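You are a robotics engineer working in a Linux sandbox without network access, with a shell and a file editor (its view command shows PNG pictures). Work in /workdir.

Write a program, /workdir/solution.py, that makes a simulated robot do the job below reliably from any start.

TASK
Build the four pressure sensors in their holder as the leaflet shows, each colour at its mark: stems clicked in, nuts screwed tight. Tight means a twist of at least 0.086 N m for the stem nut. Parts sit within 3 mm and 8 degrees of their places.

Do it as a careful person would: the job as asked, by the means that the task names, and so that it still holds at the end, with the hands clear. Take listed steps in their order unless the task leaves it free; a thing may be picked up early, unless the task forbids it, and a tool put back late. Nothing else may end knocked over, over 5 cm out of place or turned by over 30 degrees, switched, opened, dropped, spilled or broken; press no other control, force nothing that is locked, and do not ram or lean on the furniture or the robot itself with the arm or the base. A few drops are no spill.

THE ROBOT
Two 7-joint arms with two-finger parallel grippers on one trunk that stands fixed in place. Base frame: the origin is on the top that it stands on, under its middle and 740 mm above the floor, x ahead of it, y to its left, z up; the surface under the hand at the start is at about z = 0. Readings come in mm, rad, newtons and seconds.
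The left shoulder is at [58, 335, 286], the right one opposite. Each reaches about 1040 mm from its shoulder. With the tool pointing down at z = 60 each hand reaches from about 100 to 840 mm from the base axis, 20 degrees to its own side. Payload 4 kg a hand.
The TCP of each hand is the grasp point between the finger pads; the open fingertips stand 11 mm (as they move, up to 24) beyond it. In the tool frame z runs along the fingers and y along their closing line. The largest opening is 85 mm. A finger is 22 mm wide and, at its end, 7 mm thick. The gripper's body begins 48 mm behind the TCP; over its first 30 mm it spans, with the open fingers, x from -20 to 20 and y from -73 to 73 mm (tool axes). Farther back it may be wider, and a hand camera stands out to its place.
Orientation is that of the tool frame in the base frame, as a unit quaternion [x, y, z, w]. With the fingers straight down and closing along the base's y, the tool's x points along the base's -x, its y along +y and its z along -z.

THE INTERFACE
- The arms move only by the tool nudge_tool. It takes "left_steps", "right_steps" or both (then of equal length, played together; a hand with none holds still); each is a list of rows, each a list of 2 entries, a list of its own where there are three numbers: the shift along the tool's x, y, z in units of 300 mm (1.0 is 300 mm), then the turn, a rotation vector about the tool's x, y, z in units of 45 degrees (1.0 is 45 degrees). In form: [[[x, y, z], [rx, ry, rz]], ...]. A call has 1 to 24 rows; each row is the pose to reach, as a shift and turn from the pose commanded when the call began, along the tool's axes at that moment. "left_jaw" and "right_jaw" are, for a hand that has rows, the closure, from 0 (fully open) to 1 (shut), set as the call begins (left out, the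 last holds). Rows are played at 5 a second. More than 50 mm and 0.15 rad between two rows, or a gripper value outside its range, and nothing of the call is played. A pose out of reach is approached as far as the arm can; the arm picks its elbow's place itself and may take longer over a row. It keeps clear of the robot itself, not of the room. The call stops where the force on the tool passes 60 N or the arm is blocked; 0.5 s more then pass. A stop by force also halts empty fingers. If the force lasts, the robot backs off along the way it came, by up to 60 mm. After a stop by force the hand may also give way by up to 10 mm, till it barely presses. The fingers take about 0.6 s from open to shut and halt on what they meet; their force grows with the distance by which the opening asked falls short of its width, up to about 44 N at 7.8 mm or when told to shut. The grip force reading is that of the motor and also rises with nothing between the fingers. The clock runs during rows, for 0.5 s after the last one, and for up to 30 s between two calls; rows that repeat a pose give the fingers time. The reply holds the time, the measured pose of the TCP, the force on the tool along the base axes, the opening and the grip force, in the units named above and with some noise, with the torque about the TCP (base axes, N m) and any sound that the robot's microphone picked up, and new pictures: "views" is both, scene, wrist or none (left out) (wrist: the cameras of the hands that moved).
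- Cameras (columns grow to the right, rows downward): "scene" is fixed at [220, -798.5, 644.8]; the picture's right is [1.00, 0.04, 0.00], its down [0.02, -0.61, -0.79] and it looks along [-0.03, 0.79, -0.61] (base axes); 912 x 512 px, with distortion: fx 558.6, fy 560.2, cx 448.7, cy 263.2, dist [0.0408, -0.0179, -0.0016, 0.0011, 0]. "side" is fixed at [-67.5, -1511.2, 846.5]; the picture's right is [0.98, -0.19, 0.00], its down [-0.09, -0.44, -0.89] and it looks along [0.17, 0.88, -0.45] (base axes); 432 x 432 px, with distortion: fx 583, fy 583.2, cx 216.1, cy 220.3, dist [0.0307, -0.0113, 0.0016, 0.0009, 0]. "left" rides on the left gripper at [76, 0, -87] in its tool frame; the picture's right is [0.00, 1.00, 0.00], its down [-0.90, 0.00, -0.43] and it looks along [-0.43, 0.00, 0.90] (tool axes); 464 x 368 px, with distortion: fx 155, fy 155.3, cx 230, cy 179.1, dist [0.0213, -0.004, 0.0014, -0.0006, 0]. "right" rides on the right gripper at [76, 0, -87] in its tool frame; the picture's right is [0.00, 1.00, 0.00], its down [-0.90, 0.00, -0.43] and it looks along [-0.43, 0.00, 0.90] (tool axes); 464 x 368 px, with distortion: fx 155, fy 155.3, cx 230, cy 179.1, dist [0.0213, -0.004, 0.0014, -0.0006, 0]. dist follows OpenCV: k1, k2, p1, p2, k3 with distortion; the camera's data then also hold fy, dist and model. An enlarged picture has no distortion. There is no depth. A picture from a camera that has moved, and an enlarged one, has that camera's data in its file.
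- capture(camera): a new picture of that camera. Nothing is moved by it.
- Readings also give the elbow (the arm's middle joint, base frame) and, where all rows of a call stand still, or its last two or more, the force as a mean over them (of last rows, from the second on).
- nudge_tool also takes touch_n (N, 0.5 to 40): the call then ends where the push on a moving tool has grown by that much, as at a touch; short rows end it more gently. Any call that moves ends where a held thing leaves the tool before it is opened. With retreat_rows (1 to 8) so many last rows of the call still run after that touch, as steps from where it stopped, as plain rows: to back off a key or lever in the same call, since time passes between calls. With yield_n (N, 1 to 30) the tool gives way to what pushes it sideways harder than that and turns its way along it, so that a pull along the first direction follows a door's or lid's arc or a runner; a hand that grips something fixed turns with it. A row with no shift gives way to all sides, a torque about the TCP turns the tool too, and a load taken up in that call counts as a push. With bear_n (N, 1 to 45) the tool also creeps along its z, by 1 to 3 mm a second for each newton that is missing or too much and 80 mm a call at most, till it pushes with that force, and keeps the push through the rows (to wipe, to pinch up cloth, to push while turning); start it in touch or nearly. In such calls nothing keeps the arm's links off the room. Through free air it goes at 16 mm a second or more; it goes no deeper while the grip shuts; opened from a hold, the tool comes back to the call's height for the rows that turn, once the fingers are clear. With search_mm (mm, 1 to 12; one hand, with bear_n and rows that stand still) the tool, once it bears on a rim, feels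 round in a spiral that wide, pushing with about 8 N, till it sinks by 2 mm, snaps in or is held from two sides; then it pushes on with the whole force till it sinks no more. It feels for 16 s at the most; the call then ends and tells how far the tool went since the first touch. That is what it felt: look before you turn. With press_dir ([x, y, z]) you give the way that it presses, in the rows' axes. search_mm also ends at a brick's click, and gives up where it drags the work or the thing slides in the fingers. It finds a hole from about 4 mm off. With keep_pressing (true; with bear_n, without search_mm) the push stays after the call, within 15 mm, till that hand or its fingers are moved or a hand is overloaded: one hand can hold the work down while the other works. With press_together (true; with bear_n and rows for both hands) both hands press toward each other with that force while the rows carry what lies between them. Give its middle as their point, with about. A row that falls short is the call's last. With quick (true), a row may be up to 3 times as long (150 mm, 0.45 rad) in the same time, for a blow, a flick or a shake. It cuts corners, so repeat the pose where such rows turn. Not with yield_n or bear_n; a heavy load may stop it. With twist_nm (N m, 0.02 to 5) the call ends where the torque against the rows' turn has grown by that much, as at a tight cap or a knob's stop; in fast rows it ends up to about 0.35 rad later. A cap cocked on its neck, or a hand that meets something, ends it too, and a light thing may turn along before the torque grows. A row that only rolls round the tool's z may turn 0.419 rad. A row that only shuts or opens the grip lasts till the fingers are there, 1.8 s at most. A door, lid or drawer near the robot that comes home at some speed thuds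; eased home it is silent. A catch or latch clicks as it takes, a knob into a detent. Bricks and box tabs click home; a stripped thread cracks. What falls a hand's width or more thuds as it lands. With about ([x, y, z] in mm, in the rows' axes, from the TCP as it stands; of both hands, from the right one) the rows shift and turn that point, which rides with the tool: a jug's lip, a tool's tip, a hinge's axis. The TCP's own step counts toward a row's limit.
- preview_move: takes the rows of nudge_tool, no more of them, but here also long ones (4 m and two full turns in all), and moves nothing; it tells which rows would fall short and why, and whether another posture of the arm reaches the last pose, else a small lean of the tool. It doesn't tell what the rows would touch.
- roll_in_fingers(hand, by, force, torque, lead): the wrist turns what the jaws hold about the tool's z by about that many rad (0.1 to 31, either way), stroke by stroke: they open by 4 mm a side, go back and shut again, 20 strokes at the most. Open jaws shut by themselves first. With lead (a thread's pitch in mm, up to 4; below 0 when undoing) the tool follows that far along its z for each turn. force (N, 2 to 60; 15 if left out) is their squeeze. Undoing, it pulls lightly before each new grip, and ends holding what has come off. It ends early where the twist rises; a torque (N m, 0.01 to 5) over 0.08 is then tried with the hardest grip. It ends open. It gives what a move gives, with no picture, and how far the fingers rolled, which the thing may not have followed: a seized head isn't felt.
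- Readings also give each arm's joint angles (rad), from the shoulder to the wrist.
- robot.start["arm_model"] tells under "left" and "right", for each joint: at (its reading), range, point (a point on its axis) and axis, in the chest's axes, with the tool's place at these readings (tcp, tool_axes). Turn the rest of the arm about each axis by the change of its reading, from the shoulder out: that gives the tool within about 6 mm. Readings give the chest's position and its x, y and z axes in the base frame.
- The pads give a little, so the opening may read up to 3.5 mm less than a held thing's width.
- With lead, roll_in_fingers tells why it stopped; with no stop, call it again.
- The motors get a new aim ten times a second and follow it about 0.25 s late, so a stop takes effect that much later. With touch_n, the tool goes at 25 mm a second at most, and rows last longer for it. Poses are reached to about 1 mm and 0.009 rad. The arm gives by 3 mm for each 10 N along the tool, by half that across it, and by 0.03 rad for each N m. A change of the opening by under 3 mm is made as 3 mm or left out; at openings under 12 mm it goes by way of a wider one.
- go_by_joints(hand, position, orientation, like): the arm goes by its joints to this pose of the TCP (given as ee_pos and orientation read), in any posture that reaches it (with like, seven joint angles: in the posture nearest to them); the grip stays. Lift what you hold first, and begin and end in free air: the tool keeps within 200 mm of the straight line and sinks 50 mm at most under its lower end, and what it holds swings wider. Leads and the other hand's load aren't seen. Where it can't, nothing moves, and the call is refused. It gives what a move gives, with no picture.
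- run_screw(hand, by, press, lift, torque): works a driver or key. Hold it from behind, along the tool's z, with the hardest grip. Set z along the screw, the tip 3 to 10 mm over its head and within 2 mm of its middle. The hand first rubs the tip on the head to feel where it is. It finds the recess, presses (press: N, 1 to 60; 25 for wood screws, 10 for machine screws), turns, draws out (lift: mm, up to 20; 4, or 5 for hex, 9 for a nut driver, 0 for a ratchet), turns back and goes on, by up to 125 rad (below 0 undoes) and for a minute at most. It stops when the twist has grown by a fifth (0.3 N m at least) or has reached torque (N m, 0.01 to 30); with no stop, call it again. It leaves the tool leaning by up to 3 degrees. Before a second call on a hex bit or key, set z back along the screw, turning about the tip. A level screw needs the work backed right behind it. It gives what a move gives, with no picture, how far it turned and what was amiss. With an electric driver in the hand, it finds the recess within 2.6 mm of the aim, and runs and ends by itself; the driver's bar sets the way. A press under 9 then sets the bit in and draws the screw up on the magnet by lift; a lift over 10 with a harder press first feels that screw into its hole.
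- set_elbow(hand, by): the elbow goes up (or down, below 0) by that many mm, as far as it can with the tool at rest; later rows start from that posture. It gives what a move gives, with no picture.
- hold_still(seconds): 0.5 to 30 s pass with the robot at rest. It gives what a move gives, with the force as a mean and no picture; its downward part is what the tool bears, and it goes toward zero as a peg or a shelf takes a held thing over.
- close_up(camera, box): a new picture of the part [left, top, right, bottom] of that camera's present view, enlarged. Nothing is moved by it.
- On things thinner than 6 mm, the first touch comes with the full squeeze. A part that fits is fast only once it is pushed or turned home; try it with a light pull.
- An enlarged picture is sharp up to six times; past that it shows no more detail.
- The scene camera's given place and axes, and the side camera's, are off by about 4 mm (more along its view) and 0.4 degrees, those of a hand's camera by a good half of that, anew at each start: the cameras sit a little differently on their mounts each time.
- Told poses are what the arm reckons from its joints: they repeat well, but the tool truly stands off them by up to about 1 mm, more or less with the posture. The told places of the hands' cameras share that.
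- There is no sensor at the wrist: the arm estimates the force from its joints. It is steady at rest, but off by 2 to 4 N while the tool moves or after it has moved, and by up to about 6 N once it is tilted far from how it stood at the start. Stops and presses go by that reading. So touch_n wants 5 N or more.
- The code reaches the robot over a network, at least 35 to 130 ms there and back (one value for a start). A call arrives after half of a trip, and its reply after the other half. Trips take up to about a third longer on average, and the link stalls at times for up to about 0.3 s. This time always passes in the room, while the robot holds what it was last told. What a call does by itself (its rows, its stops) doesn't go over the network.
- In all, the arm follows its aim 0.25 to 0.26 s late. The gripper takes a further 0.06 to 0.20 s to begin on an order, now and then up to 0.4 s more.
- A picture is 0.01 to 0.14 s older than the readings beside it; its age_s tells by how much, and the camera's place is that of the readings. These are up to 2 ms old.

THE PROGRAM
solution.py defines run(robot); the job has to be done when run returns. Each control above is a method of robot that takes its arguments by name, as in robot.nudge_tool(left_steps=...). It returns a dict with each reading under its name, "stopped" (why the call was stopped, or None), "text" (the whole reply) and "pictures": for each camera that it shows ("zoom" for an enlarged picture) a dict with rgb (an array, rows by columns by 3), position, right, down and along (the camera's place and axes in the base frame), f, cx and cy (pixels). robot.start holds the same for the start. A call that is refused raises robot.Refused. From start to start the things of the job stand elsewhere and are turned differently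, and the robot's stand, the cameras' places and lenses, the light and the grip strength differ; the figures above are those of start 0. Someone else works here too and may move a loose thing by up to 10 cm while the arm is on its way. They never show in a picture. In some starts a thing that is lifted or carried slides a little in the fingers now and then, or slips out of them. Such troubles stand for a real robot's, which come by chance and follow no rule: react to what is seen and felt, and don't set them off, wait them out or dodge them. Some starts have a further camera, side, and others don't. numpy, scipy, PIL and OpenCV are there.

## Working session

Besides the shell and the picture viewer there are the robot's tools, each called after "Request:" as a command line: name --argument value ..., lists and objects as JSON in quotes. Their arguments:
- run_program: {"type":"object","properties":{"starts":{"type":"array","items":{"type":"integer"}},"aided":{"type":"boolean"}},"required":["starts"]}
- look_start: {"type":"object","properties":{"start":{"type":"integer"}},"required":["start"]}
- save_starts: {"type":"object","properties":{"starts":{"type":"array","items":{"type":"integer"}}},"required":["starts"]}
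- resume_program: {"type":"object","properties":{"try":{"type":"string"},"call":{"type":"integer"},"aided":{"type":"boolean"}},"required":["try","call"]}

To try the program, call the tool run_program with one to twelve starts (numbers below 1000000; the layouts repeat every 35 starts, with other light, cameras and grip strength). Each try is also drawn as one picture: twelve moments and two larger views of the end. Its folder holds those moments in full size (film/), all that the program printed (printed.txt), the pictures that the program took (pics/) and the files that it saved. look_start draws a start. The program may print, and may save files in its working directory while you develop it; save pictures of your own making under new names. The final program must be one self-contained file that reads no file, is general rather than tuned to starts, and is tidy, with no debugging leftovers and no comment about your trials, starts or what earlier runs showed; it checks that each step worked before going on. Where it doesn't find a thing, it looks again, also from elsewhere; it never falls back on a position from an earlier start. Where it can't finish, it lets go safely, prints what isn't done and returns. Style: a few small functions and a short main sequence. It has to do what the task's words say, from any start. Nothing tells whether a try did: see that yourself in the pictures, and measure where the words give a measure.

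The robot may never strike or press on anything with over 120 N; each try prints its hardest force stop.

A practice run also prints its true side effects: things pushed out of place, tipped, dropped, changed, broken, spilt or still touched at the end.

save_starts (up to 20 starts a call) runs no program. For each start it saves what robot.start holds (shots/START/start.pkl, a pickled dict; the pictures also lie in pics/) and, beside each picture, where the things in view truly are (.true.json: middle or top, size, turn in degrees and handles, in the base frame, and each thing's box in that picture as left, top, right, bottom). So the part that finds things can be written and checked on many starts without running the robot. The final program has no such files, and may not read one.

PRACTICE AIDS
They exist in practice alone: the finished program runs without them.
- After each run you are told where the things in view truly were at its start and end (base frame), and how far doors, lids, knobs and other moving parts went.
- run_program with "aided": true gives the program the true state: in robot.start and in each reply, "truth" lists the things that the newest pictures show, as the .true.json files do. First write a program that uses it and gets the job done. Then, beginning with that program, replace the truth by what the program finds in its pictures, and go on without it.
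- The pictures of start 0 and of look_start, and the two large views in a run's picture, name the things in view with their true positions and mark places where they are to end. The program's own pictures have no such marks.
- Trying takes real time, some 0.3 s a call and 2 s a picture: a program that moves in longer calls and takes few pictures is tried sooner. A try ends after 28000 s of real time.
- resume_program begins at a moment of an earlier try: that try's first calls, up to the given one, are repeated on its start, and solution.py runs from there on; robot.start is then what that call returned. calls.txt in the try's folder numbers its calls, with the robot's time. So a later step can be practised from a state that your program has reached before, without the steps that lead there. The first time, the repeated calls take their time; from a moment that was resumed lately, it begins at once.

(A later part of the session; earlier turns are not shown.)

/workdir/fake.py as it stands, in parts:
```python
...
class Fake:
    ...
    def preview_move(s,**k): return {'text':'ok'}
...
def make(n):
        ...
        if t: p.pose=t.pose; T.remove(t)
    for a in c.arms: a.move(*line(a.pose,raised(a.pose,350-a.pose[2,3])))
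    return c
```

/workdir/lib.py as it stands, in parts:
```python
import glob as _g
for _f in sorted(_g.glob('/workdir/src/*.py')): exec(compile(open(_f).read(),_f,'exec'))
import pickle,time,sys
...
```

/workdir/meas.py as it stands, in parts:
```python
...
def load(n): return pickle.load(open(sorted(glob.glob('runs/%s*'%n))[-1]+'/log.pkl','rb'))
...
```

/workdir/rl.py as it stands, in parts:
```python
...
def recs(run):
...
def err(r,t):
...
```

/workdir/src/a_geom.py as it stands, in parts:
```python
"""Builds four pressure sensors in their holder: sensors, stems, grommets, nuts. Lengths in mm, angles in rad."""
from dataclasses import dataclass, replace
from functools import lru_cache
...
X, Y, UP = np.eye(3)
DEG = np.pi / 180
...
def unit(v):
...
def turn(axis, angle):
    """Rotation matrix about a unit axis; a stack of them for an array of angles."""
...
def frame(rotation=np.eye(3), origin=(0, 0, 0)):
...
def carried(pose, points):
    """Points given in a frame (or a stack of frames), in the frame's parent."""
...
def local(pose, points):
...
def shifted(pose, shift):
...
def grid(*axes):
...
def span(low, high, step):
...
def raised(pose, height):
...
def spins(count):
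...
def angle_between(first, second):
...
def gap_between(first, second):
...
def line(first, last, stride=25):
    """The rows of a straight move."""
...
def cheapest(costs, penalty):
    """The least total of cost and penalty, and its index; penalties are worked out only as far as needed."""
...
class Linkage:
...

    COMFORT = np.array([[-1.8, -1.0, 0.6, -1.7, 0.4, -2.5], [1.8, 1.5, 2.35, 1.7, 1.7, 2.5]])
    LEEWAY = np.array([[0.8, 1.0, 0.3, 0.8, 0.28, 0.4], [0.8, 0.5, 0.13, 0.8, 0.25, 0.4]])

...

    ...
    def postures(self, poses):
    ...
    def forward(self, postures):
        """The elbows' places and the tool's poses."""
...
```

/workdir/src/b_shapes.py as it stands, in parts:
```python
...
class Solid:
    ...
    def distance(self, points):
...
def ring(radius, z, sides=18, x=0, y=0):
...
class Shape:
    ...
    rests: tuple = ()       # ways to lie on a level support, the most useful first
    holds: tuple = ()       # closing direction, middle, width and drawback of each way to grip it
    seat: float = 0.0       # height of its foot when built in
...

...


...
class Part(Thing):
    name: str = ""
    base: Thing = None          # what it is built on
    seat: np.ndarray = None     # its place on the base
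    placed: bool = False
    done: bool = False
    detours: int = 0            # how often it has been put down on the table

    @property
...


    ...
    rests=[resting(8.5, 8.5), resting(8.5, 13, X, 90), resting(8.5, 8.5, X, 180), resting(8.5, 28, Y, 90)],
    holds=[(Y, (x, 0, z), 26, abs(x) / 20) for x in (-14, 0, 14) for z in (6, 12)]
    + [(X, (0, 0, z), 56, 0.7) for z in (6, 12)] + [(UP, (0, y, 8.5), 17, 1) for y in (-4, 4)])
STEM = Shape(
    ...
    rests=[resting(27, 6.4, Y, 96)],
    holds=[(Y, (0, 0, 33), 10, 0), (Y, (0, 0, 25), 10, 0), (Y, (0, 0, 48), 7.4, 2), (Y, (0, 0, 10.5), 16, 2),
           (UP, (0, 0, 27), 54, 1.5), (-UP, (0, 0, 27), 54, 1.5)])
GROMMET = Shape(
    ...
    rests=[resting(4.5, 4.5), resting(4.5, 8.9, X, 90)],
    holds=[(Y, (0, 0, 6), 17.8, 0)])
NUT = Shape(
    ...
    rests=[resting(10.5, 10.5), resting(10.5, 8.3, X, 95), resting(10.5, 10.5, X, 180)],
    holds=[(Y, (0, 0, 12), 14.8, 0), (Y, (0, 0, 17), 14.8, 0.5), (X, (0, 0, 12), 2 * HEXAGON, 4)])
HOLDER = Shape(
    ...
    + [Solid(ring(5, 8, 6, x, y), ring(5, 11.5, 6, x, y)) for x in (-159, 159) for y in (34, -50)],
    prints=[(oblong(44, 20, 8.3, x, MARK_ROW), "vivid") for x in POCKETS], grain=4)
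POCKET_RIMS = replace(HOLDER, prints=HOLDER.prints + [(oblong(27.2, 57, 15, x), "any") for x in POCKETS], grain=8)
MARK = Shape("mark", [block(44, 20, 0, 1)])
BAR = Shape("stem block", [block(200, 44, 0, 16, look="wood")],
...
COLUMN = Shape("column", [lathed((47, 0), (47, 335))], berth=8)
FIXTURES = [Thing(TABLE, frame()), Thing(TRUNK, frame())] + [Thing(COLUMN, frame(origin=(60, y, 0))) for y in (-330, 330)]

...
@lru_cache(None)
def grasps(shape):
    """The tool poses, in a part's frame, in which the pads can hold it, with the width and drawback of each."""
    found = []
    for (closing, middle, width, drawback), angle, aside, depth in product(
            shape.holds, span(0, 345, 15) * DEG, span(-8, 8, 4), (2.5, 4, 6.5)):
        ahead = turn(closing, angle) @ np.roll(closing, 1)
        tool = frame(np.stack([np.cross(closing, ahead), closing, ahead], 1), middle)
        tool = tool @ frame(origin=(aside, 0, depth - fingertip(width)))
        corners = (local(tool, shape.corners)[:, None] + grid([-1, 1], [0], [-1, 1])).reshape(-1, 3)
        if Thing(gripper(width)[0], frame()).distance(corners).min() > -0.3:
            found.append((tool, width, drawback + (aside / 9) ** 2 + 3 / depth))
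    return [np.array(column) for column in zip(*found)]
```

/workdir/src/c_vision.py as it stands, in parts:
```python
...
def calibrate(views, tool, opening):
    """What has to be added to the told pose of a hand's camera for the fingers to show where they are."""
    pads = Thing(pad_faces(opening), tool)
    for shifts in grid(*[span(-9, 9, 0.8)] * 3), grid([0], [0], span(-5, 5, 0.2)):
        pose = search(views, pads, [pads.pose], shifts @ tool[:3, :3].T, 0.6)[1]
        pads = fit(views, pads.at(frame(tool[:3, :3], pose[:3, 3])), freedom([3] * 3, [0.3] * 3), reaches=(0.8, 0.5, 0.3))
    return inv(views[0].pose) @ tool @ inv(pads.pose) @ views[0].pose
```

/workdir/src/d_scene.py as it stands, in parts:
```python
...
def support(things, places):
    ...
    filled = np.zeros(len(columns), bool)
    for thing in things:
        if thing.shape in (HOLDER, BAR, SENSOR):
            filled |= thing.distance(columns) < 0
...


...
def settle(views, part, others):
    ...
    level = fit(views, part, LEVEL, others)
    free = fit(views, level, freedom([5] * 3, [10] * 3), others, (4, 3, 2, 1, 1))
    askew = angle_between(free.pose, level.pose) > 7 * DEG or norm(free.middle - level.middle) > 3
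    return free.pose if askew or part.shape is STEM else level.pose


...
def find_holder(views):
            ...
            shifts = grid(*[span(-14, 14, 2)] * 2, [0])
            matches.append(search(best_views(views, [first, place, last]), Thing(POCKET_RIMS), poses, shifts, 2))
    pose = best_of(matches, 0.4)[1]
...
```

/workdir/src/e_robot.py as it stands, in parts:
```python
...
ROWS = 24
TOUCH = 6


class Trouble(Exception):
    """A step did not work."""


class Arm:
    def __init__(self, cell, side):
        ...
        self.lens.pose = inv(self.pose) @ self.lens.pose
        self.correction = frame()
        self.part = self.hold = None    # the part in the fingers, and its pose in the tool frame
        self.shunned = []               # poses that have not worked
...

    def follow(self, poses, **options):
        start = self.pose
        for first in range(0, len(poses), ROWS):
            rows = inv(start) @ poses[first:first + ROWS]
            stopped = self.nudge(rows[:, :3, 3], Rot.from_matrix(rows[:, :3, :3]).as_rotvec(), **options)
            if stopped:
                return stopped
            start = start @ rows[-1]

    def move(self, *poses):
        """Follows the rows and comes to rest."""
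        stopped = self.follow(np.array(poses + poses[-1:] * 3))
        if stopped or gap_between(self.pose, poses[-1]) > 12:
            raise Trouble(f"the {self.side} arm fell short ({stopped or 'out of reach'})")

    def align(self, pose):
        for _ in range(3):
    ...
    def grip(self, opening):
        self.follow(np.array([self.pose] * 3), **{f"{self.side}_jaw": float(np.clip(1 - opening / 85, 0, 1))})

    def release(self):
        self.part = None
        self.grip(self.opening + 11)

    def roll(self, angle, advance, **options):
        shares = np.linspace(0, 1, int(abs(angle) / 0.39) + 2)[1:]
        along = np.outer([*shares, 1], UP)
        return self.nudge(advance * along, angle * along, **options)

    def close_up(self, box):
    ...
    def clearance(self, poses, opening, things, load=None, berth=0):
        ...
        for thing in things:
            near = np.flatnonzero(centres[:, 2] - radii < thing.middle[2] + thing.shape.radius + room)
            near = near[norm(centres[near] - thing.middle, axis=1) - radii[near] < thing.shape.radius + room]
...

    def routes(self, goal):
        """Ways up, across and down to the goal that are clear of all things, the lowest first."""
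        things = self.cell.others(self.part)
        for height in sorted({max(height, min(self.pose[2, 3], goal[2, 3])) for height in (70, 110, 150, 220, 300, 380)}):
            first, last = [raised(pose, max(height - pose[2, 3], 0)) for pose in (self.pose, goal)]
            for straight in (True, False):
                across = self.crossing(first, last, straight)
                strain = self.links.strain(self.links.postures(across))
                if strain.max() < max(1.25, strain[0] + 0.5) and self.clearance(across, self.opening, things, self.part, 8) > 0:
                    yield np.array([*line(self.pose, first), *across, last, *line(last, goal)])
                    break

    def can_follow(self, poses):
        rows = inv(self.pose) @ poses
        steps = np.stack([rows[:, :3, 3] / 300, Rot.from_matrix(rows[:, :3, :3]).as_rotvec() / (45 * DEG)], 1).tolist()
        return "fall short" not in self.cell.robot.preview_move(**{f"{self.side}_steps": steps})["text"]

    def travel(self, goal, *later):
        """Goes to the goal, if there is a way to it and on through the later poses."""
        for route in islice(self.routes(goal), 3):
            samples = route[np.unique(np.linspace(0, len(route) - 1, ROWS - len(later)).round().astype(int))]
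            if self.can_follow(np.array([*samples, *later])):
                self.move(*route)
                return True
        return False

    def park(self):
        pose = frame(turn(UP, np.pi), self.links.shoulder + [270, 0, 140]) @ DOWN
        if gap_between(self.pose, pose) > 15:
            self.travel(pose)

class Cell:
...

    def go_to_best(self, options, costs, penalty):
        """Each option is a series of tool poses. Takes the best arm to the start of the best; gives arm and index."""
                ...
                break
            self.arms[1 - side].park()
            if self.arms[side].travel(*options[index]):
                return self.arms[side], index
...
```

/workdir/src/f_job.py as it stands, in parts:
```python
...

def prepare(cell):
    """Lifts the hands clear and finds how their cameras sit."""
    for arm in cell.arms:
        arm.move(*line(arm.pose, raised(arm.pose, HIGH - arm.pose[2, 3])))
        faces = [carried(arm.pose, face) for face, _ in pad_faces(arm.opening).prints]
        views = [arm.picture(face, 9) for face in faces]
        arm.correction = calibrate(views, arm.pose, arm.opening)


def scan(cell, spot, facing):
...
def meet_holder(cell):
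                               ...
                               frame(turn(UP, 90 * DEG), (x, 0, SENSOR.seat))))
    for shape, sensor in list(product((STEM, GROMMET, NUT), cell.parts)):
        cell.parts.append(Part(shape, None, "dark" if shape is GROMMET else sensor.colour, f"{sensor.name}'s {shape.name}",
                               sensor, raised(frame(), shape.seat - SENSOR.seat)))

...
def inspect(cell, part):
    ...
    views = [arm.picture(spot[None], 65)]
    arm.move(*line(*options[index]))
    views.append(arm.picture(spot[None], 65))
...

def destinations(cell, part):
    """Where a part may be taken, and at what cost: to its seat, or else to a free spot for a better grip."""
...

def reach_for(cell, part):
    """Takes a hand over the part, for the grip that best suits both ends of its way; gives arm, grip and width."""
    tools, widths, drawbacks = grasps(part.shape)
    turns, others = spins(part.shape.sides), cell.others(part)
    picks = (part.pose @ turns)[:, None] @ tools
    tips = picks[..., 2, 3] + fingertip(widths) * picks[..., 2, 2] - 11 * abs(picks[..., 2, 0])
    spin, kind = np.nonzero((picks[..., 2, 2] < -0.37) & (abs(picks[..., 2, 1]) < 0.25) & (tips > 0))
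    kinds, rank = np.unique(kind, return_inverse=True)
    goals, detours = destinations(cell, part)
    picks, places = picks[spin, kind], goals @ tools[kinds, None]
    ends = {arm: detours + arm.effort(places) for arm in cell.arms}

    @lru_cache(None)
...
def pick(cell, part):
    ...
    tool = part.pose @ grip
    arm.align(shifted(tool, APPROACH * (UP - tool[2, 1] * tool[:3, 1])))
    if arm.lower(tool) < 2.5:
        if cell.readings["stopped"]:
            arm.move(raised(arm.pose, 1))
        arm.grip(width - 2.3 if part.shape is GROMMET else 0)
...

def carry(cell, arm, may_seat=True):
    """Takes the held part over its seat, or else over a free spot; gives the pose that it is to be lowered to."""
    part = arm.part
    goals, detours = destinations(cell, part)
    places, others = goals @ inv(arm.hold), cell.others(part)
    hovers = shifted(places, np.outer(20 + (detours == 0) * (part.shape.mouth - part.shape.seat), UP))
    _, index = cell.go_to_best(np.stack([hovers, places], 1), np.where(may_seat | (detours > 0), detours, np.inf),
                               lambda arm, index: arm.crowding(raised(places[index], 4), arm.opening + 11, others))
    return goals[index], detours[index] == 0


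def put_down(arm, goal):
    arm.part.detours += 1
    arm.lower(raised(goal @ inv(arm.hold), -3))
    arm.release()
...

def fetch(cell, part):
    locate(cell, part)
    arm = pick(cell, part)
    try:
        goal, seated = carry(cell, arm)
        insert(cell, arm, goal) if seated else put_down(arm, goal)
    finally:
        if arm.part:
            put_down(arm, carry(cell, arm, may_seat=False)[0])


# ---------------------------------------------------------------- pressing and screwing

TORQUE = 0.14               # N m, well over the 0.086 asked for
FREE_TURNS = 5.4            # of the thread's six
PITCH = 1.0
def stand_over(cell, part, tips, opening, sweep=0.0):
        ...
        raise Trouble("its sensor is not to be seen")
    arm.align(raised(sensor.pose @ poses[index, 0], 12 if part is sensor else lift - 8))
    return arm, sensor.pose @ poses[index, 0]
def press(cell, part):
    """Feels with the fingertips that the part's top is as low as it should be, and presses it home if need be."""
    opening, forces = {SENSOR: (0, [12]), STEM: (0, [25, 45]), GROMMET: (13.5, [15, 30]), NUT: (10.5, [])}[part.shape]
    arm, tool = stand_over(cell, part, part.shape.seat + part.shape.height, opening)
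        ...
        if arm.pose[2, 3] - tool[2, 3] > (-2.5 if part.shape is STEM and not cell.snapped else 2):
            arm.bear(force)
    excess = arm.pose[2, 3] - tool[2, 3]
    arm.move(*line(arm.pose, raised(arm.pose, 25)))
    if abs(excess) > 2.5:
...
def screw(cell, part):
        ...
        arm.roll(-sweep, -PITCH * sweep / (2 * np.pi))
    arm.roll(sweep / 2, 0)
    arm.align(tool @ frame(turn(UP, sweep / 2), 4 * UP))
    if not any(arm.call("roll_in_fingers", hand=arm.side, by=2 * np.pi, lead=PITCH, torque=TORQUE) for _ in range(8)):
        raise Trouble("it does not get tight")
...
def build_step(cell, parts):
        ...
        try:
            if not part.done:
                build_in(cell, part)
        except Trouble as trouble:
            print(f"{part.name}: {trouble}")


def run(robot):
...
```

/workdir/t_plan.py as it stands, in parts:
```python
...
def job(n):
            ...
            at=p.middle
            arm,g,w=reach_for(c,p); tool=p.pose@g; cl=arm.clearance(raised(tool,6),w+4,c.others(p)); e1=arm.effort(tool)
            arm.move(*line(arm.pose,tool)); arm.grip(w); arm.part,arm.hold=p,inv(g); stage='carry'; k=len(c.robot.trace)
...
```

View /workdir/tmp/m1.png

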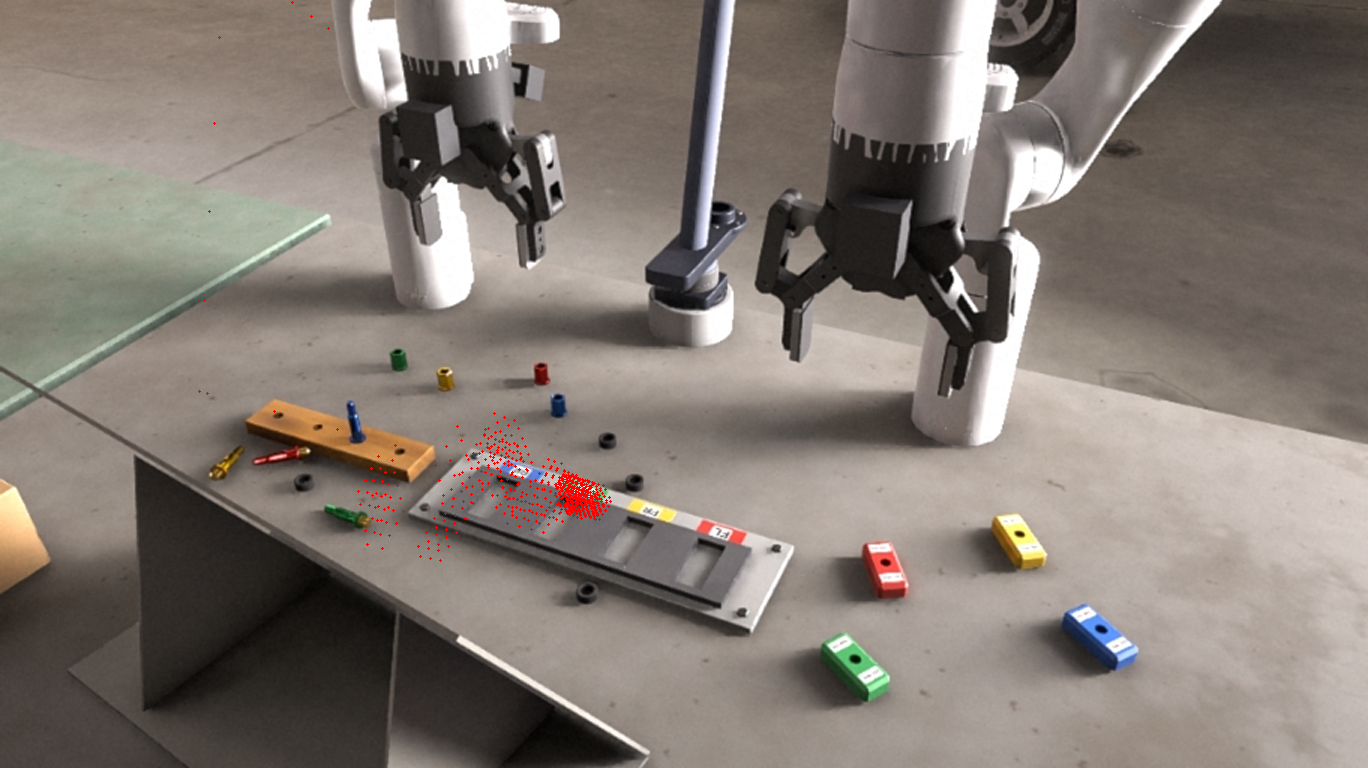

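```bash
cd /workdir; cat > ed.py <<'E'
import glob
def sub(old,new,n=1):
    hits=[p for p in glob.glob('/workdir/src/*.py') if old in open(p).read()]
    assert len(hits)==1 and open(hits[0]).read().count(old)==n,(old[:70],hits,[open(h).read().count(old) for h in hits])
    s=open(hits[0]).read(); open(hits[0],'w').write(s.replace(old,new))
def redef(name,new,indent=''):
    "replace a whole def/class (new='' deletes it)"
    import re
    pat=re.compile(r'^%s(?:def|class) %s[(:].*?(?=^ {0,%d}\S|\Z)'%(indent,name,len(indent)),re.S|re.M)
    hits=[p for p in glob.glob('/workdir/src/*.py') if pat.search(open(p).read())]; assert len(hits)==1,(name,hits)
    s=open(hits[0]).read(); assert len(pat.findall(s))==1,name; m=pat.search(s); tail=m.group(0)[len(m.group(0).rstrip('\n')):]
    open(hits[0],'w').write(s[:m.start()]+(new.strip('\n')+tail if new else '')+s[m.end():])
def meth(name,new): redef(name,new,'    ')
E
python3 - <<'E'
from ed import *
sub("[[-1.8, -1.0, 0.6,","[[-1.8, 0.35, 0.6,")
sub("[[0.8, 1.0, 0.3,","[[0.8, 0.22, 0.3,")
sub("""    base: Thing = None          # what it is built on
""","""    base: Thing = None          # what it is built on
""")
sub("""    placed: bool = False
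""","""    after: Thing = None         # the part that has to be in before it
    placed: bool = False
""")
sub("""FIXTURES = [""","""HAND = Shape("idle hand", [lathed((80, -360), (80, 25))], berth=25)
FIXTURES = [""")
sub('''class Trouble(Exception):
    """A step did not work."""
''','''class Trouble(Exception):
    """A step did not work."""
''')
sub("""        self.correction = frame()
""","""        self.correction, self.aim = frame(), self.pose
        self.parking = frame(turn(UP, np.pi), self.links.shoulder + [440, 0, 110]) @ DOWN
""")
meth('call','''
    def call(self, control, aim=None, **arguments):
        """Uses a control that moves the arm; gives why it stopped early, if it did."""
        self.cell.readings = reply = getattr(self.cell.robot, control)(**arguments)
        self.cell.snapped |= "snap" in reply["text"].partition("heard")[2]
        self.aim = self.pose if aim is None or reply["stopped"] or "out of reach" in reply["text"] else aim
        if self.part:
            self.part.pose = self.pose @ self.hold
            if self.opening < 5 or "left the" in (reply["stopped"] or ""):
                self.part = None
                raise Trouble("it slipped out of the fingers")
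        return reply["stopped"]
''')
meth('nudge','''
    def steps(self, poses):
        """Poses as the controls take them, with the turns counted on past half a turn."""
        rows = inv(self.aim) @ poses
        turns = Rot.from_matrix(rows[:, :3, :3]).as_rotvec()
        for last, this in zip(turns, turns[1:]):
            this -= 2 * np.pi * unit(this) * (norm(this - last) > np.pi)
        return {f"{self.side}_steps": np.stack([rows[:, :3, 3] / 300, turns / (45 * DEG)], 1).tolist()}
''')
meth('follow','''
    def follow(self, poses, **options):
        for first in range(0, len(poses), ROWS):
            rows = poses[first:first + ROWS]
            stopped = self.call("nudge_tool", rows[-1], **self.steps(rows), **options)
            if stopped or gap_between(self.aim, rows[-1]) > 5:
                return stopped or "out of reach"
''')
meth('move','''
    def move(self, *poses):
        """Goes straight to the first pose, follows the others as rows, and comes to rest."""
        stopped = self.follow([*line(self.aim, poses[0]), *poses[1:], *poses[-1:] * 2])
        if stopped:
            raise Trouble(f"the {self.side} arm fell short ({stopped})")
''')
meth('align','')
meth('lower','''
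    def lower(self, pose, force=TOUCH):
        """Goes gently towards the pose until the hand meets that force; gives how far it is left above it."""
        self.follow([*line(self.aim, pose, 1.9), pose], touch_n=force)
        return self.pose[2, 3] - pose[2, 3]
''')
meth('bear','')
sub("self.follow(np.array([self.pose] * 3), **","self.follow([self.aim] * 3, **")
meth('roll','''
    def roll(self, angle, advance, **options):
        shares = np.linspace(0, 1, int(abs(angle) / 0.39) + 2)[1:]
        return self.follow(self.aim @ frame(turn(UP, angle * shares), advance * np.outer(shares, UP)), **options)
''')
sub("""        for thing in things:
            near = np.flatnonzero""","""        for thing in *things, *[Thing(HAND, arm.parking) for arm in self.cell.arms if arm is not self]:
            near = np.flatnonzero""")
sub("""thing.middle[2] + thing.shape.radius + room)""","""thing.middle[2] + thing.shape.radius + 20 + room)""")
meth('routes','''
    def routes(self, goal):
        """Ways up, across and down to the goal that are clear of all things, the lowest first."""
        things = self.cell.others(self.part)
        for height in sorted({max(height, min(self.aim[2, 3], goal[2, 3])) for height in (70, 110, 150, 220, 300, 380)}):
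            first, last = [raised(pose, max(height - pose[2, 3], 0)) for pose in (self.aim, goal)]
            for straight in (True, False):
                across = self.crossing(first, last, straight)
                strain = self.links.strain(self.links.postures(across))
                if strain.max() < max(1.25, strain[0] + 0.5) and self.clearance(across, self.opening, things, self.part, 8) > 0:
                    yield np.array([*line(self.aim, first), *across[1:-1], last, *line(last, goal)])
                    break
''')
meth('can_follow','''
    def can_follow(self, poses):
        return "fall short" not in self.cell.robot.preview_move(**self.steps(poses))["text"]

    def raise_elbow(self):
        if norm(self.links.forward(self.links.postures(self.pose))[0] - self.cell.readings[f"{self.side}_elbow"]) > 50:
            self.call("set_elbow", hand=self.side, by=300)
''')
meth('travel','''
    def travel(self, goal, *later):
        """Goes to the goal, if there is a way to it and on through the later poses."""
        for route in islice(self.routes(goal), 3):
            samples = route[np.unique(np.linspace(0, len(route) - 1, ROWS - len(later)).round().astype(int))]
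            if self.can_follow([*samples, *later]):
                self.move(*route)
                self.raise_elbow()
                return True
        return False
''')
meth('park','''
    def park(self):
        return gap_between(self.pose, self.parking) < 15 or self.travel(self.parking)
''')
sub("""            self.arms[1 - side].park()
            if self.arms[side].travel(""","""            if self.arms[1 - side].park() and self.arms[side].travel(""")
redef('prepare','''
def prepare(cell):
    """Takes the hands out of each other's way and finds how their cameras sit."""
    for arm in cell.arms:
        arm.move(raised(arm.aim, HIGH - arm.aim[2, 3]))
        arm.move(shifted(DOWN, arm.parking[:3, 3]))
        views = [arm.picture(carried(arm.pose, face), 9) for face, _ in pad_faces(arm.opening).prints]
        arm.correction = calibrate(views, arm.pose, arm.opening)
''')
sub("""    pads = Thing(pad_faces(opening), tool)
""","""    pads = Thing(pad_faces(opening), tool)
    for view in views:
        view.screens.clear()
""")
sub("""    for shape, sensor in list(product((STEM, GROMMET, NUT), cell.parts)):""","""    for shape, sensor in list(product((STEM, GROMMET, NUT), cell.parts)):""")
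sub("raised(frame(), shape.seat - SENSOR.seat)))","raised(frame(), shape.seat - SENSOR.seat), cell.parts[-len(POCKETS)]))")
sub("arm.move(*line(*options[index]))","arm.move(options[index, 1])")
sub("arm.align(shifted(tool, APPROACH","arm.move(shifted(tool, APPROACH")
sub("arm.move(raised(arm.pose, 1))","arm.move(raised(arm.aim, 1))")
redef('insert','''
def insert(cell, arm, goal, nudge):
    """Looks at the held part and its seat, and lowers it in, a little aside by the nudge; lets go if it goes in."""
    part, depth = arm.part, arm.part.shape.mouth - arm.part.shape.seat
    seat = inv(part.base.pose) @ goal
    view = arm.picture(np.vstack([part.corners, ring(30, 20) + goal[:3, 3] * [1, 1, 0]]), 45 if part.shape is SENSOR else 6)
    track([view], part.base, cell.others(part.base))
    arm.hold = inv(arm.pose) @ track_held(view, part, arm.pose)
    across = unit(arm.pose[:3, 1] * [1, 1, 0])
    tool = shifted(part.base.pose @ seat @ inv(arm.hold), nudge[0] * np.cross(across, UP) + nudge[1] * across)
    if angle_between(tool, arm.aim) < 4 * DEG:
        arm.move(raised(tool, depth + 5))
        if arm.lower(raised(tool, -3)) < 0.55 * depth:
            arm.release()
            part.pose, part.placed = part.goal, True
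        else:
            arm.move(raised(arm.aim, 20))
''')
redef('fetch','''
def fetch(cell, part):
    locate(cell, part)
    arm = pick(cell, part)
    try:
        for nudge in NUDGES:
            goal, seated = carry(cell, arm)
            insert(cell, arm, goal, nudge) if seated else put_down(arm, goal)
            if not arm.part:
                return
        raise Trouble("it does not go in")
    finally:
        if arm.part:
            put_down(arm, carry(cell, arm, may_seat=False)[0])
''')
sub("arm.align(raised(sensor.pose","arm.move(raised(sensor.pose")
sub("STEM: (0, [25, 45])","STEM: (0, [22, 40])")
sub("arm.bear(force)","arm.lower(raised(tool, -18), force)")
sub("arm.move(*line(arm.pose, raised(arm.pose, 25)))","arm.move(raised(arm.aim, 25))")
sub("""    arm.roll(sweep / 2, 0)
    arm.align(tool @ frame(turn(UP, sweep / 2), 4 * UP))
""","""    arm.roll(sweep / 2, 4)
""")
sub("            if not part.done:\n","            if not part.done and (part.after is None or part.after.done):\n")
sub("""    prints=[(oblong(44, 20, 8.3, x, MARK_ROW), "vivid") for x in POCKETS], grain=4)
POCKET_RIMS = replace(HOLDER, prints=HOLDER.prints + [(oblong(27.2, 57, 15, x), "any") for x in POCKETS], grain=8)
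""","""    prints=[(oblong(44, 20, 8.3, x, MARK_ROW), "vivid") for x in POCKETS] + [(oblong(27.2, 57, 15, x), "any") for x in POCKETS],
    grain=6)
""")
sub("Thing(POCKET_RIMS)","Thing(HOLDER)")
E
sed -i 's/a.move(\*line(a.pose,raised(a.pose,350-a.pose\[2,3\])))/a.move(raised(a.pose,350-a.pose[2,3])); a.move(shifted(DOWN,a.parking[:3,3]))/; s/s.r\[h+._joint angles.\]=/s.r[h+"_elbow"]=L.forward(L.postures(P[-1]))[0]; &/' fake.py
cat > tmp/a.py <<'E'
from rl import *
C=pickle.load(open('tmp/padcorr.pkl','rb')); ims=[]; lab=[]
for s in (26,5,10):
    R=recs('016_start%d'%s); seen=set(); L=list(R.values()); V=lambda r:view(r,C[2*s+(r['hand']=='right')])
    print('holder',find_holder([V(r) for r in L[5:9]])[:2,3])
    for n,r in R.items():
        if r['fn'][-1].startswith('insert') and r['held'].endswith('sensor') and len(seen)<6:
            seen.add(n); T=things(r); h=[t for t in T if t.shape is HOLDER][0]; T.remove(h); sc=track([V(r)],h,T); print(s,n,r['hand'],'%.2f'%sc,h.pose[:2,3],np.arctan2(h.pose[1,0],h.pose[0,0])/DEG)
    k=0
    for a,b in zip(L,L[1:]):
        if a['fn'][-1].startswith('inspect') and b['n']-a['n']==2 and a['fn']==b['fn'] and a['fn'][-1] not in seen:
            seen.add(a['fn'][-1]); T=things(b); p=[t for t in T if t.name==a['fn'][-1][8:]][0]; T.remove(p); W=[V(a),V(b)]
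            sc,pose=find_part(W,p,T,area=p.middle[:2,None]+[-50,50])
            if pose is None: print('  ',p,'none'); continue
            p.pose=pose; lv=fit(W,p,LEVEL,T); fr=fit(W,lv,freedom([5]*3,[10]*3),T,(4,3,2,1,1)); print('  ',b['n'],p,'%.2f'%sc,err(b,lv),err(b,fr),'%.1f'%(angle_between(lv.pose,fr.pose)/DEG))
E
python3 - < tmp/a.py
```

```text
holder [378.13 -78.3 ]
26 83 right 0.56 [380.15 -80.89] -90.01899606340899
26 114 right 0.67 [379.98 -80.63] -89.94938319874619
26 142 right 0.35 [379.07 -80.5 ] -90.00381741560575
26 165 left 0.30 [378.95 -79.64] -90.22629200523613
26 186 left 0.31 [377.61 -80.12] -89.74479265970655
26 207 left 0.30 [378.72 -79.61] -90.22669410753772
   71 red sensor 0.89 [ 0.19 -0.51 -0.5 ] [ 0.35 -0.79  0.44] 0.9
   102 yellow sensor 0.78 [ 0.67 -0.63 -0.5 ] [ 0.67 -0.58  0.42] 0.6
   131 green sensor 0.89 [-0.29 -0.88 -0.5 ] [-0.24 -1.14  0.32] 0.8
   153 blue sensor 0.86 [ 0.1  -0.59 -0.5 ] [ 0.39 -0.77  1.11] 0.1
   467 red sensor's stem 0.95 [-1.51 -0.02  0.  ] [-1.53 -0.01  0.36] 2.7
   486 yellow sensor's stem 0.92 [-0.8   0.35  0.4 ] [-0.93  0.38  1.58] 18.0
   491 green sensor's stem 0.79 [-0.42 -0.05  0.4 ] [-0.59 -0.07  1.61] 2.1
   496 blue sensor's stem 0.97 [-0.68 -0.25 -0.  ] [-0.65 -0.25 -0.34] 7.3
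   1203 red sensor's grommet 0.91 [ 0.21 -0.8  -0.5 ] [ 0.34 -1.12  0.41] 10.3
   1208 yellow sensor's grommet 0.87 [-0.53 -1.17 -0.5 ] [ 0.08 -1.01  1.86] 7.7
   1213 green sensor's grommet 0.86 [-1.24  0.15 -0.5 ] [-1.03 -0.11  1.06] 17.2
   1218 blue sensor's grommet 0.83 [-0.23 -0.26 -0.5 ] [ 0.08 -0.69  2.01] 16.5
   1376 red sensor's nut 0.96 [-0.86 -0.18 -0.5 ] [0.12 0.45 1.72] 4.5
   1381 yellow sensor's nut 0.92 [-1.27  0.21 -0.5 ] [-0.38  0.02  1.17] 6.3
   1417 green sensor's nut 0.93 [-3.87 -0.35 -0.5 ] [-3.84 -0.2   0.36] 2.8
   1446 blue sensor's nut 0.91 [-0.13 -0.06 -0.5 ] [-0.12  0.01  0.98] 2.1
holder [379.82  69.99]
5 92 left 0.29 [380.13  69.56] -89.97391847137203
5 97 left 0.29 [379.68  69.72] -89.97792942356827
5 126 left 0.39 [379.78  70.52] -89.99623562793958
5 132 left 0.41 [379.88  70.08] -90.00016518960119
5 138 left 0.42 [379.69  70.14] -90.06335731233064
5 144 left 0.43 [379.89  70.42] -90.021027624929
   76 red sensor 0.81 [ 0.95 -0.21 -0.5 ] [ 1.16 -0.16  0.24] 0.7
   110 yellow sensor 0.76 [ 0.14 -0.2  -0.5 ] [ 0.51 -0.17  0.23] 0.5
   175 green sensor 0.87 [ 0.6  -0.06 -0.5 ] [ 0.62 -0.09  1.08] 0.4
   204 blue sensor 0.85 [-0.1  -0.02 -0.5 ] [-0.08 -0.02  0.52] 0.3
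   822 red sensor's stem 0.89 [-0.06  0.29  0.4 ] [-0.08  0.27  0.89] 23.1
   827 yellow sensor's stem 0.82 [0.69 0.23 0.4 ] [0.69 0.2  0.44] 12.4
   845 green sensor's stem 0.97 [0.55 0.3  0.4 ] [0.6  0.32 0.73] 1.7
   864 blue sensor's stem 0.97 [ 0.33 -0.06  0.  ] [ 0.29 -0.11 -0.39] 13.8
   1374 red sensor's grommet 0.94 [ 0.71  0.02 -0.5 ] [ 0.74 -0.08  0.88] 8.7
   1402 yellow sensor's grommet 0.76 [ 0.49  0.23 -0.5 ] [ 0.94 -0.57  1.6 ] 24.0
   1429 green sensor's grommet 0.93 [ 0.55  0.89 -0.5 ] [0.64 0.6  1.13] 13.2
   1434 blue sensor's grommet 0.42 [ -30.75 -651.3    -0.5 ] [ -31.31 -651.78   -9.86] 34.0
   1795 yellow sensor's nut 0.91 [ 0.52 -0.54 -0.5 ] [ 0.55 -0.28  0.01] 2.4
   1827 green sensor's nut 0.91 [ 0.83  0.01 -0.5 ] [0.8  0.03 1.26] 1.4
   1901 blue sensor's nut 0.89 [ 0.43 -0.46 -0.5 ] [ 0.41 -0.42  0.05] 1.8
   1989 red sensor's nut 0.91 [-0.53 -0.61 -0.5 ] [-0.5  -0.62  0.53] 1.5
holder [ 379.84 -129.48]
10 214 left 0.58 [ 379.44 -129.84] -89.87661516805386
10 244 left 0.17 [ 382.15 -131.86] -89.63158880302738
10 842 right 0.22 [ 385.32 -129.37] -89.9754376247413
10 965 right 0.21 [ 385.32 -129.37] -89.9754376247413
10 1094 right 0.21 [ 385.32 -129.37] -89.9754376247413
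   76 red sensor 0.93 [ 0.59  0.32 -0.5 ] [0.6  0.28 0.58] 0.7
   146 yellow sensor 0.78 [ 0.29  0.12 -0.5 ] [ 0.16 -0.03 -0.17] 1.8
   202 green sensor 0.95 [-0.28 -0.01 -0.5 ] [-0.32 -0.07  0.48] 0.9
   234 blue sensor 0.90 [-0.1  -0.49 -0.5 ] [-0.02 -0.71  0.24] 1.4
   red sensor's stem none
   1271 yellow sensor's stem 0.95 [ 0.39 -0.4   0.  ] [ 0.18 -0.54  0.45] 4.9
```

```bash
cd /workdir; python3 - <<'E'
from ed import *
sub("""    askew = angle_between(free.pose, level.pose) > 7 * DEG or norm(free.middle - level.middle) > 3
    return free.pose if askew or part.shape is STEM else level.pose
""","""    gain = likeness(views, free, others, 0.7) - likeness(views, level, others, 0.7)
    return free.pose if gain > 0.03 and norm(free.corners[:, 2] - level.corners[:, 2], np.inf) > 4 else level.pose
""")
sub("""    free = fit(views, level, freedom([5] * 3, [10] * 3), others, (4, 3, 2, 1, 1))
""","""    spread = freedom([5] * 3, [10, 10, 10 * (part.shape.sides < ROUND)], level.pose[:3, :3])
    free = fit(views, level, spread, others, (4, 3, 2, 1, 1))
""")
E
sed -i 's/arm.move(\*line(arm.pose,\([a-z@]*\)))/arm.move(\1)/g' t_plan.py; python3 t_plan.py "[26,1,5,10]" | awk '!s[substr($0,1,34)]++' | head -40; ./mk
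```

```text
1 staged 4 7s 
  yellow stem [ 286. -458.    6.] right w10 tilt 9/9 eff 0.1/0.1 clr 7.6 top 52 STAGED 0.2s 
26 staged 3 8s 
  green stem [ 254. -196.    6.] right w10 tilt 9/9 eff 0.1/0.1 clr 7.6 top 52 STAGED 0.3s 
5 staged 3 4s 
  green stem [ 289. -170.    6.] right w10 tilt 9/9 eff 0.0/0.0 clr 7.6 top 52 STAGED 0.2s 
10 staged 7 5s 
  blue sensor [361. 250.   8.] left w26 tilt 0/0 eff 0.4/0.4 clr 14.1 top 38 STAGED 0.4s 
  green stem [ 252. -193.    6.] left w10 tilt 6/6 eff 0.0/0.0 clr 7.4 top 52 STAGED 0.2s 
1306 solution.py
```

```bash
cd /workdir; python3 - <<'E'
from ed import *
meth('go_to_best','''
    def best(self, options, costs, penalty):
        """Each option is a series of tool poses. Gives the least total cost, with its arm's and its option's index."""
        efforts = [arm.effort(options).max(1) + arm.way_to(options[:, 0]) + (np.inf if other.part else 0)
                   for arm, other in permutations(self.arms)]
        return cheapest(np.add(costs, efforts), lambda side, index: penalty(self.arms[side], index))

    def go_to_best(self, options, costs, penalty, limit=np.inf):
        """Takes an arm to the start of the best option that it can get to; gives the arm and the option's index."""
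        penalty = lru_cache(None)(penalty)
        for _ in range(12):
            total, (side, index) = self.best(options, costs, penalty)
            if total >= limit:
                break
            if self.arms[1 - side].park() and self.arms[side].travel(*options[index]):
                return self.arms[side], index
            self.arms[side].shunned.append(options[index, 0])
        raise NoWay("no hand can get there")
''')
sub('''    """A step did not work."""
''','''    """A step did not work."""


class NoWay(Trouble):
    """A step could not be planned."""
''')
sub("from dataclasses import","from contextlib import suppress\nfrom dataclasses import")
redef('destinations','''
def transfers(cell, part, pose, goals, extras=0):
    """The grips on a part at that pose, their widths, and what each costs if the part is to go to one of the goals."""
    tools, widths, drawbacks = grasps(part.shape)
    grips, others = spins(part.shape.sides)[:, None] @ tools, cell.others(part)
    picks = pose @ grips
    tips = picks[..., 2, 3] + fingertip(widths) * picks[..., 2, 2] - 11 * abs(picks[..., 2, 0])
    spin, kind = np.nonzero((picks[..., 2, 2] < -0.37) & (abs(picks[..., 2, 1]) < 0.25) & (tips > 0))
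    kinds, rank = np.unique(kind, return_inverse=True)
    picks, places = picks[spin, kind], goals @ tools[kinds, None]
    ends = {arm: extras + arm.effort(places) for arm in cell.arms}

    @lru_cache(None)
    def end_penalty(arm, k):
        total, _ = cheapest(ends[arm][k], lambda goal: arm.crowding(places[k, goal], widths[kinds[k]] + SPREAD, others))
        return total - ends[arm][k].min()

    def penalty(arm, index):
        crowding = 2 * arm.crowding(picks[index], widths[kind[index]] + 4, others)
        return crowding if np.isinf(crowding) else crowding + end_penalty(arm, rank[index])

    costs = drawbacks[kind] + [ends[arm].min(1)[rank] for arm in cell.arms]
    return grips[spin, kind], widths[kind], (np.stack([raised(picks, APPROACH), picks], 1), costs, penalty)


def destinations(cell, part, may_seat=True):
    """First the poses in which a part is seated; then poses on a free spot, with the cost of seating it from each."""
    seats = part.goal @ spins(2 if part.shape is SENSOR else ROUND)
    if may_seat:
        yield True, seats, 0
    spots = part.middle * [1, 1, 0] + grid(*[span(-300, 300, 20)] * 2, [0])
    room = np.min([thing.distance(spots + 5 * UP) - 15 * thing.shape.berth
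                   for thing in cell.others(part) if thing.shape is not TABLE], 0)
    ease = -np.min([arm.effort(shifted(DOWN, spots + 25 * UP)) for arm in cell.arms], 0)
    spot = spots[np.argmax(room.clip(None, 70) + 20 * ease - norm(spots - part.middle, axis=1) / 10 - 5 * cell.outside(spots))]
    spares = np.vstack([shifted(spins(12) @ rest, spot) for rest in part.shape.rests])
    yield False, spares, np.minimum([cell.best(*transfers(cell, part, spare, seats)[2])[0] for spare in spares], 20)
''')
redef('reach_for','''
def reach_for(cell, part):
    """Takes a hand over the part, for the grip that best suits both ends of its way; gives arm, grip and width."""
    for seated, goals, extras in destinations(cell, part):
        grips, widths, choice = transfers(cell, part, part.pose, goals, extras)
        with suppress(NoWay):
            arm, index = cell.go_to_best(*choice, limit=9 + 5 * part.attempts if seated else np.inf)
            room = arm.clearance(raised(part.pose @ grips[index], 6), widths[index] + 4, cell.others(part))
            arm.grip(widths[index] + np.clip(room + 2, 4, 12))
            return arm, grips[index], widths[index]
    raise Trouble("no hand can get at it")
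''')
redef('carry','''
def carry(cell, arm, may_seat=True):
    """Takes the held part over its seat, or else over a free spot; gives the pose to lower it to, and which it is."""
    part, others = arm.part, cell.others(arm.part)
    for seated, goals, extras in destinations(cell, part, may_seat):
        places = goals @ inv(arm.hold)
        options = np.stack([raised(places, 20 + seated * (part.shape.mouth - part.shape.seat)), places], 1)
        with suppress(NoWay):
            _, index = cell.go_to_best(options, extras,
                                       lambda arm, index: arm.crowding(raised(places[index], 4), arm.opening + SPREAD, others))
            return goals[index], seated
    raise Trouble("there is no way to put it down")
''')
sub("    arm.part.detours += 1\n","")
sub("    detours: int = 0            # how often it has been put down on the table\n","    attempts: int = 0\n")
sub("self.grip(self.opening + 11)","self.grip(self.opening + SPREAD)")
sub("TOUCH = 6\n","TOUCH = 6       # N\nSPREAD = 11     # by how much the fingers open to let go\n")
sub("""            print(f"{part.name}: {trouble}")
""","""            print(f"{part.name}: {trouble}")
        part.attempts += 1
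""")
sub("""    holds=[(Y, (0, 0, 33), 10, 0), (Y, (0, 0, 25), 10, 0), (Y, (0, 0, 48), 7.4, 2), (Y, (0, 0, 10.5), 16, 2),
           (UP, (0, 0, 27), 54, 1.5), (-UP, (0, 0, 27), 54, 1.5)])""",
"""    holds=[(Y, (0, 0, 33), 10, 0, 8), (Y, (0, 0, 25), 10, 0, 8), (Y, (0, 0, 48), 7.4, 2, 8), (Y, (0, 0, 10.5), 16, 2, 8)]
    + [(turn(Y, skew * DEG) @ end, (0, 0, 27), width, 1.5 + skew / 10, play)
       for skew, width, play in ((7, 54.5, 8), (15, 54, 6), (22, 52.5, 3)) for end in (UP, -UP)])""")
sub("26, abs(x) / 20)","26, abs(x) / 20, 8)"); sub("56, 0.7)","56, 0.7, 8)"); sub("17, 1) for","17, 1, 8) for")
sub("17.8, 0)])","17.8, 0, 6)])")
sub("14.8, 0), (Y, (0, 0, 17), 14.8, 0.5), (X, (0, 0, 12), 2 * HEXAGON, 4)])","14.8, 0, 8), (Y, (0, 0, 17), 14.8, 0.5, 8), (X, (0, 0, 12), 2 * HEXAGON, 4, 6)])")
sub("# closing direction, middle, width and drawback of each way to grip it","# closing direction, middle, width, drawback and play across the pads of each way to grip it")
redef('grasps','''
def grasps(shape):
    """The tool poses, in a part's frame, in which the pads can hold it, with the width and drawback of each."""
    found = []
    for (closing, middle, width, drawback, play), angle, aside, depth in product(
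            shape.holds, span(0, 345, 15) * DEG, span(-1, 1, 0.5), (2.5, 4.5, 6.5)):
        ahead = turn(closing, angle) @ (UP if closing[1] else Y)
        tool = frame(np.stack([np.cross(closing, ahead), closing, ahead], 1), middle)
        tool = tool @ frame(origin=(aside * play, 0, depth - fingertip(width)))
        corners = (local(tool, shape.corners)[:, None] + grid([-1, 1], [0], [-1, 1])).reshape(-1, 3)
        if Thing(gripper(width)[0], frame()).distance(corners).min() > -0.3:
            found.append((tool, width, drawback + 0.8 * aside ** 2 + 3 / depth))
    return [np.array(column) for column in zip(*found)]
''')
E
sed -i 's/detours/attempts/g' t_plan.py; time python3 t_plan.py "range(35)" | awk '!s[substr($0,1,34)]++' | head -120
```

```text
0 staged 1 14s 
  FAIL blue stem [ 277. -299.    6.] reach no hand can get at it 1.9s 
1 staged 2 16s 
  FAIL red stem [ 406. -354.    6.] reach no hand can get at it 3.6s 
  yellow stem [ 266. -218.    6.] left w10 tilt 6/6 eff 0.0/0.0 clr 6.9 top 53 STAGED 2.1s 
2 staged 0 8s 
  FAIL yellow stem [945.  40.   6.] reach no hand can get at it 1.1s 
3 staged 3 10s 
  blue stem [ 252. -266.    6.] left w10 tilt 6/6 eff 0.0/0.0 clr 6.9 top 53 STAGED 2.8s
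5 staged 1 6s
6 staged 1 14s 
  FAIL green stem [ 320. -189.    6.] reach no hand can get at it 2.7s 
4 staged 1 45s 
  FAIL green stem [ 400. -221.    6.] reach no hand can get at it 2.9s 
  FAIL green grommet [304.  62.   4.] reach no hand can get at it 5.4s 
  FAIL blue grommet [311.  49.   5.] reach no hand can get at it 5.7s 
7 staged 2 35s 
  FAIL yellow stem [ 408. -329.    6.] reach no hand can get at it 1.8s 
  FAIL green stem [ 383. -133.   14.] reach no hand can get at it 6.1s 
8 staged 2 16s 
  FAIL blue stem [ 345. -337.    6.] reach no hand can get at it 2.8s 
9 staged 1 22s 
  FAIL green stem [ 425. -239.    6.] reach no hand can get at it 2.9s 
  FAIL blue stem [ 405. -344.    6.] reach no hand can get at it 2.7s 
10 staged 4 25s 
  blue sensor [361. 250.   8.] left w26 tilt 0/0 eff 0.4/0.4 clr 13.6 top 39 STAGED 4.7s 
  FAIL blue stem [ 359. -384.    6.] reach no hand can get at it 1.9s 
  green stem [ 252. -193.    6.] left w10 tilt 51/45 eff 1.2/0.9 clr 6.9 top 205  0.2s 
11 staged 2 10s
12 staged 1 6s
14 staged 0 10s 
  FAIL blue stem [ 318. -329.    6.] reach no hand can get at it 2.6s 
13 staged 0 13s 
  FAIL green stem [ 406. -277.    6.] reach no hand can get at it 3.0s 
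16 staged 3 15s 
  FAIL red stem [ 406. -390.    6.] reach no hand can get at it 1.6s 
  green stem [ 289. -322.    6.] left w10 tilt 6/6 eff 0.0/0.0 clr 6.9 top 53 STAGED 2.1s 
17 staged 3 17s 
  FAIL yellow nut [ 227. -228.   11.] reach no hand can get at it 1.7s 
19 staged 2 9s
18 staged 3 24s 
  FAIL red stem [ 334. -486.    6.] reach no hand can get at it 1.8s 
21 staged 1 16s 
  FAIL blue stem [ 394. -292.    6.] reach no hand can get at it 3.0s 
22 staged 3 19s 
  FAIL red stem [ 409. -262.    6.] reach no hand can get at it 2.5s 
  yellow stem [ 277. -299.    6.] left w10 tilt 6/6 eff 0.0/0.0 clr 6.9 top 53 STAGED 2.1s 
23 staged 2 35s 
  FAIL yellow stem [ 291. -424.    6.] reach no hand can get at it 2.2s 
  FAIL blue grommet [ 330. -205.    4.] reach no hand can get at it 5.6s 
25 staged 3 13s 
  green stem [ 262. -342.    6.] right w10 tilt 24/24 eff 0.3/0.3 clr 6.8 top 55 STAGED 2.6s 
  green stem [ 402. -502.    6.] right w10 tilt 51/45 eff 4.1/0.9 clr 6.9 top 205  0.2s
26 staged 0 11s 
  FAIL green stem [ 334. -296.    6.] reach no hand can get at it 2.1s 
24 staged 2 45s 
  FAIL red stem [ 362. -457.    6.] reach no hand can get at it 1.9s 
  FAIL green stem [ 373. -303.    6.] reach no hand can get at it 2.4s 
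  FAIL blue grommet [369.  45.   4.] reach no hand can get at it 8.3s 
27 staged 1 13s 
  FAIL green stem [ 413. -261.    6.] reach no hand can get at it 4.1s 
28 staged 1 10s 
  FAIL red stem [834.  79.   6.] reach no hand can get at it 1.4s 
  FAIL yellow stem [946. -31.   6.] reach no hand can get at it 1.0s 
29 staged 1 12s 
  FAIL yellow stem [ 405. -495.    6.] reach no hand can get at it 1.2s 
  FAIL blue stem [ 341. -394.    6.] reach no hand can get at it 1.4s 
30 staged 4 12s 
  red stem [ 374. -366.    6.] right w7 tilt 24/24 eff 0.4/0.3 clr 1.3 top 53 STAGED 2.4s 
  green stem [ 292. -218.    6.] left w16 tilt 21/21 eff 0.2/0.2 clr 2.3 top 48 STAGED 2.8s 
  red stem [ 234. -226.    6.] left w10 tilt 6/6 eff 0.0/0.0 clr 6.9 top 53 STAGED 2.0s
31 staged 5 10s 
  green stem [ 247. -343.    6.] right w10 tilt 36/36 eff 1.8/0.6 clr 4.2 top 53 STAGED 0.7s 
  green stem [ 247. -343.    6.] left w16 tilt 6/6 eff 2.9/0.0 clr 6.1 top 53 STAGED 1.9s
34 staged 2 6s
32 staged 3 23s 
  blue sensor [405. 171.   8.] left w26 tilt 0/0 eff 0.0/0.0 clr 13.6 top 39 STAGED 3.6s 
  FAIL red stem [ 405. -442.    6.] reach no hand can get at it 1.1s 
  FAIL yellow stem [ 429. -525.    6.] reach no hand can get at it 1.1s 
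  FAIL green stem [ 443. -363.    6.] reach no hand can get at it 1.4s multiprocessing.pool.RemoteTraceback: 
"""
Traceback (most recent call last):
  File "/workdir/t_plan.py", line 15, in job
    goal,seated=carry(c,arm); top=max((T@arm.hold)[2,3] for T in c.robot.trace[k:]); arm.move(goal@g); e2=arm.effort(arm.pose); t2=np.arccos(-arm.pose[2,2].clip(-1,1))/DEG; arm.release()
                ~~~~~^^^^^^^
  File "/workdir/src/f_job.py", line 189, in carry
    _, index = cell.go_to_best(options, extras,
               ~~~~~~~~~~~~~~~^^^^^^^^^^^^^^^^^
  File "/workdir/src/e_robot.py", line 218, in go_to_best
    if self.arms[1 - side].park() and self.arms[side].travel(*options[index]):
                                      ~~~~~~~~~~~~~~~~~~~~~~^^^^^^^^^^^^^^^^^
  File "/workdir/src/e_robot.py", line 176, in travel
    self.move(*route)
    ~~~~~~~~~^^^^^^^^
  File "/workdir/src/e_robot.py", line 69, in move
    stopped = self.follow([*line(self.aim, poses[0]), *poses[1:], *poses[-1:] * 2])
  File "/workdir/src/e_robot.py", line 63, in follow
    stopped = self.call("nudge_tool", rows[-1], **self.steps(rows), **options)
  File "/workdir/src/e_robot.py", line 42, in call
    self.cell.readings = reply = getattr(self.cell.robot, control)(**arguments)
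                                 ~~~~~~~~~~~~~~~~~~~~~~~~~~~~~~~~~^^^^^^^^^^^^^
  File "/workdir/fake.py", line 16, in nudge_tool
    assert gap_between(A[1:],A[:-1]).max()<50 and angle_between(A[1:],A[:-1]).max()<0.15,(gap_between(A[1:],A[:-1]).max(),angle_between(A[1:],A[:-1]).max())
           ^^^^^^^^^^^^^^^^^^^^^^^^^^^^^^^^^^^^^^^^^^^^^^^^^^^^^^^^^^^^^^^^^^^^^^^^^^^^^
AssertionError: (np.float64(90.53795467598377), np.float64(0.10597344294410033))
"""

The above exception was the direct cause of the following exception:

Traceback (most recent call last):
  File "/workdir/t_plan.py", line 28, in <module>
    Pool(2).map(job,eval(sys.argv[1]),1)
    ~~~~~~~~~~~^^^^^^^^^^^^^^^^^^^^^^^^^
AssertionError: (np.float64(90.53795467598377), np.float64(0.10597344294410033))

real	4m50.484s
user	9m6.345s
sys	0m1.525s
```

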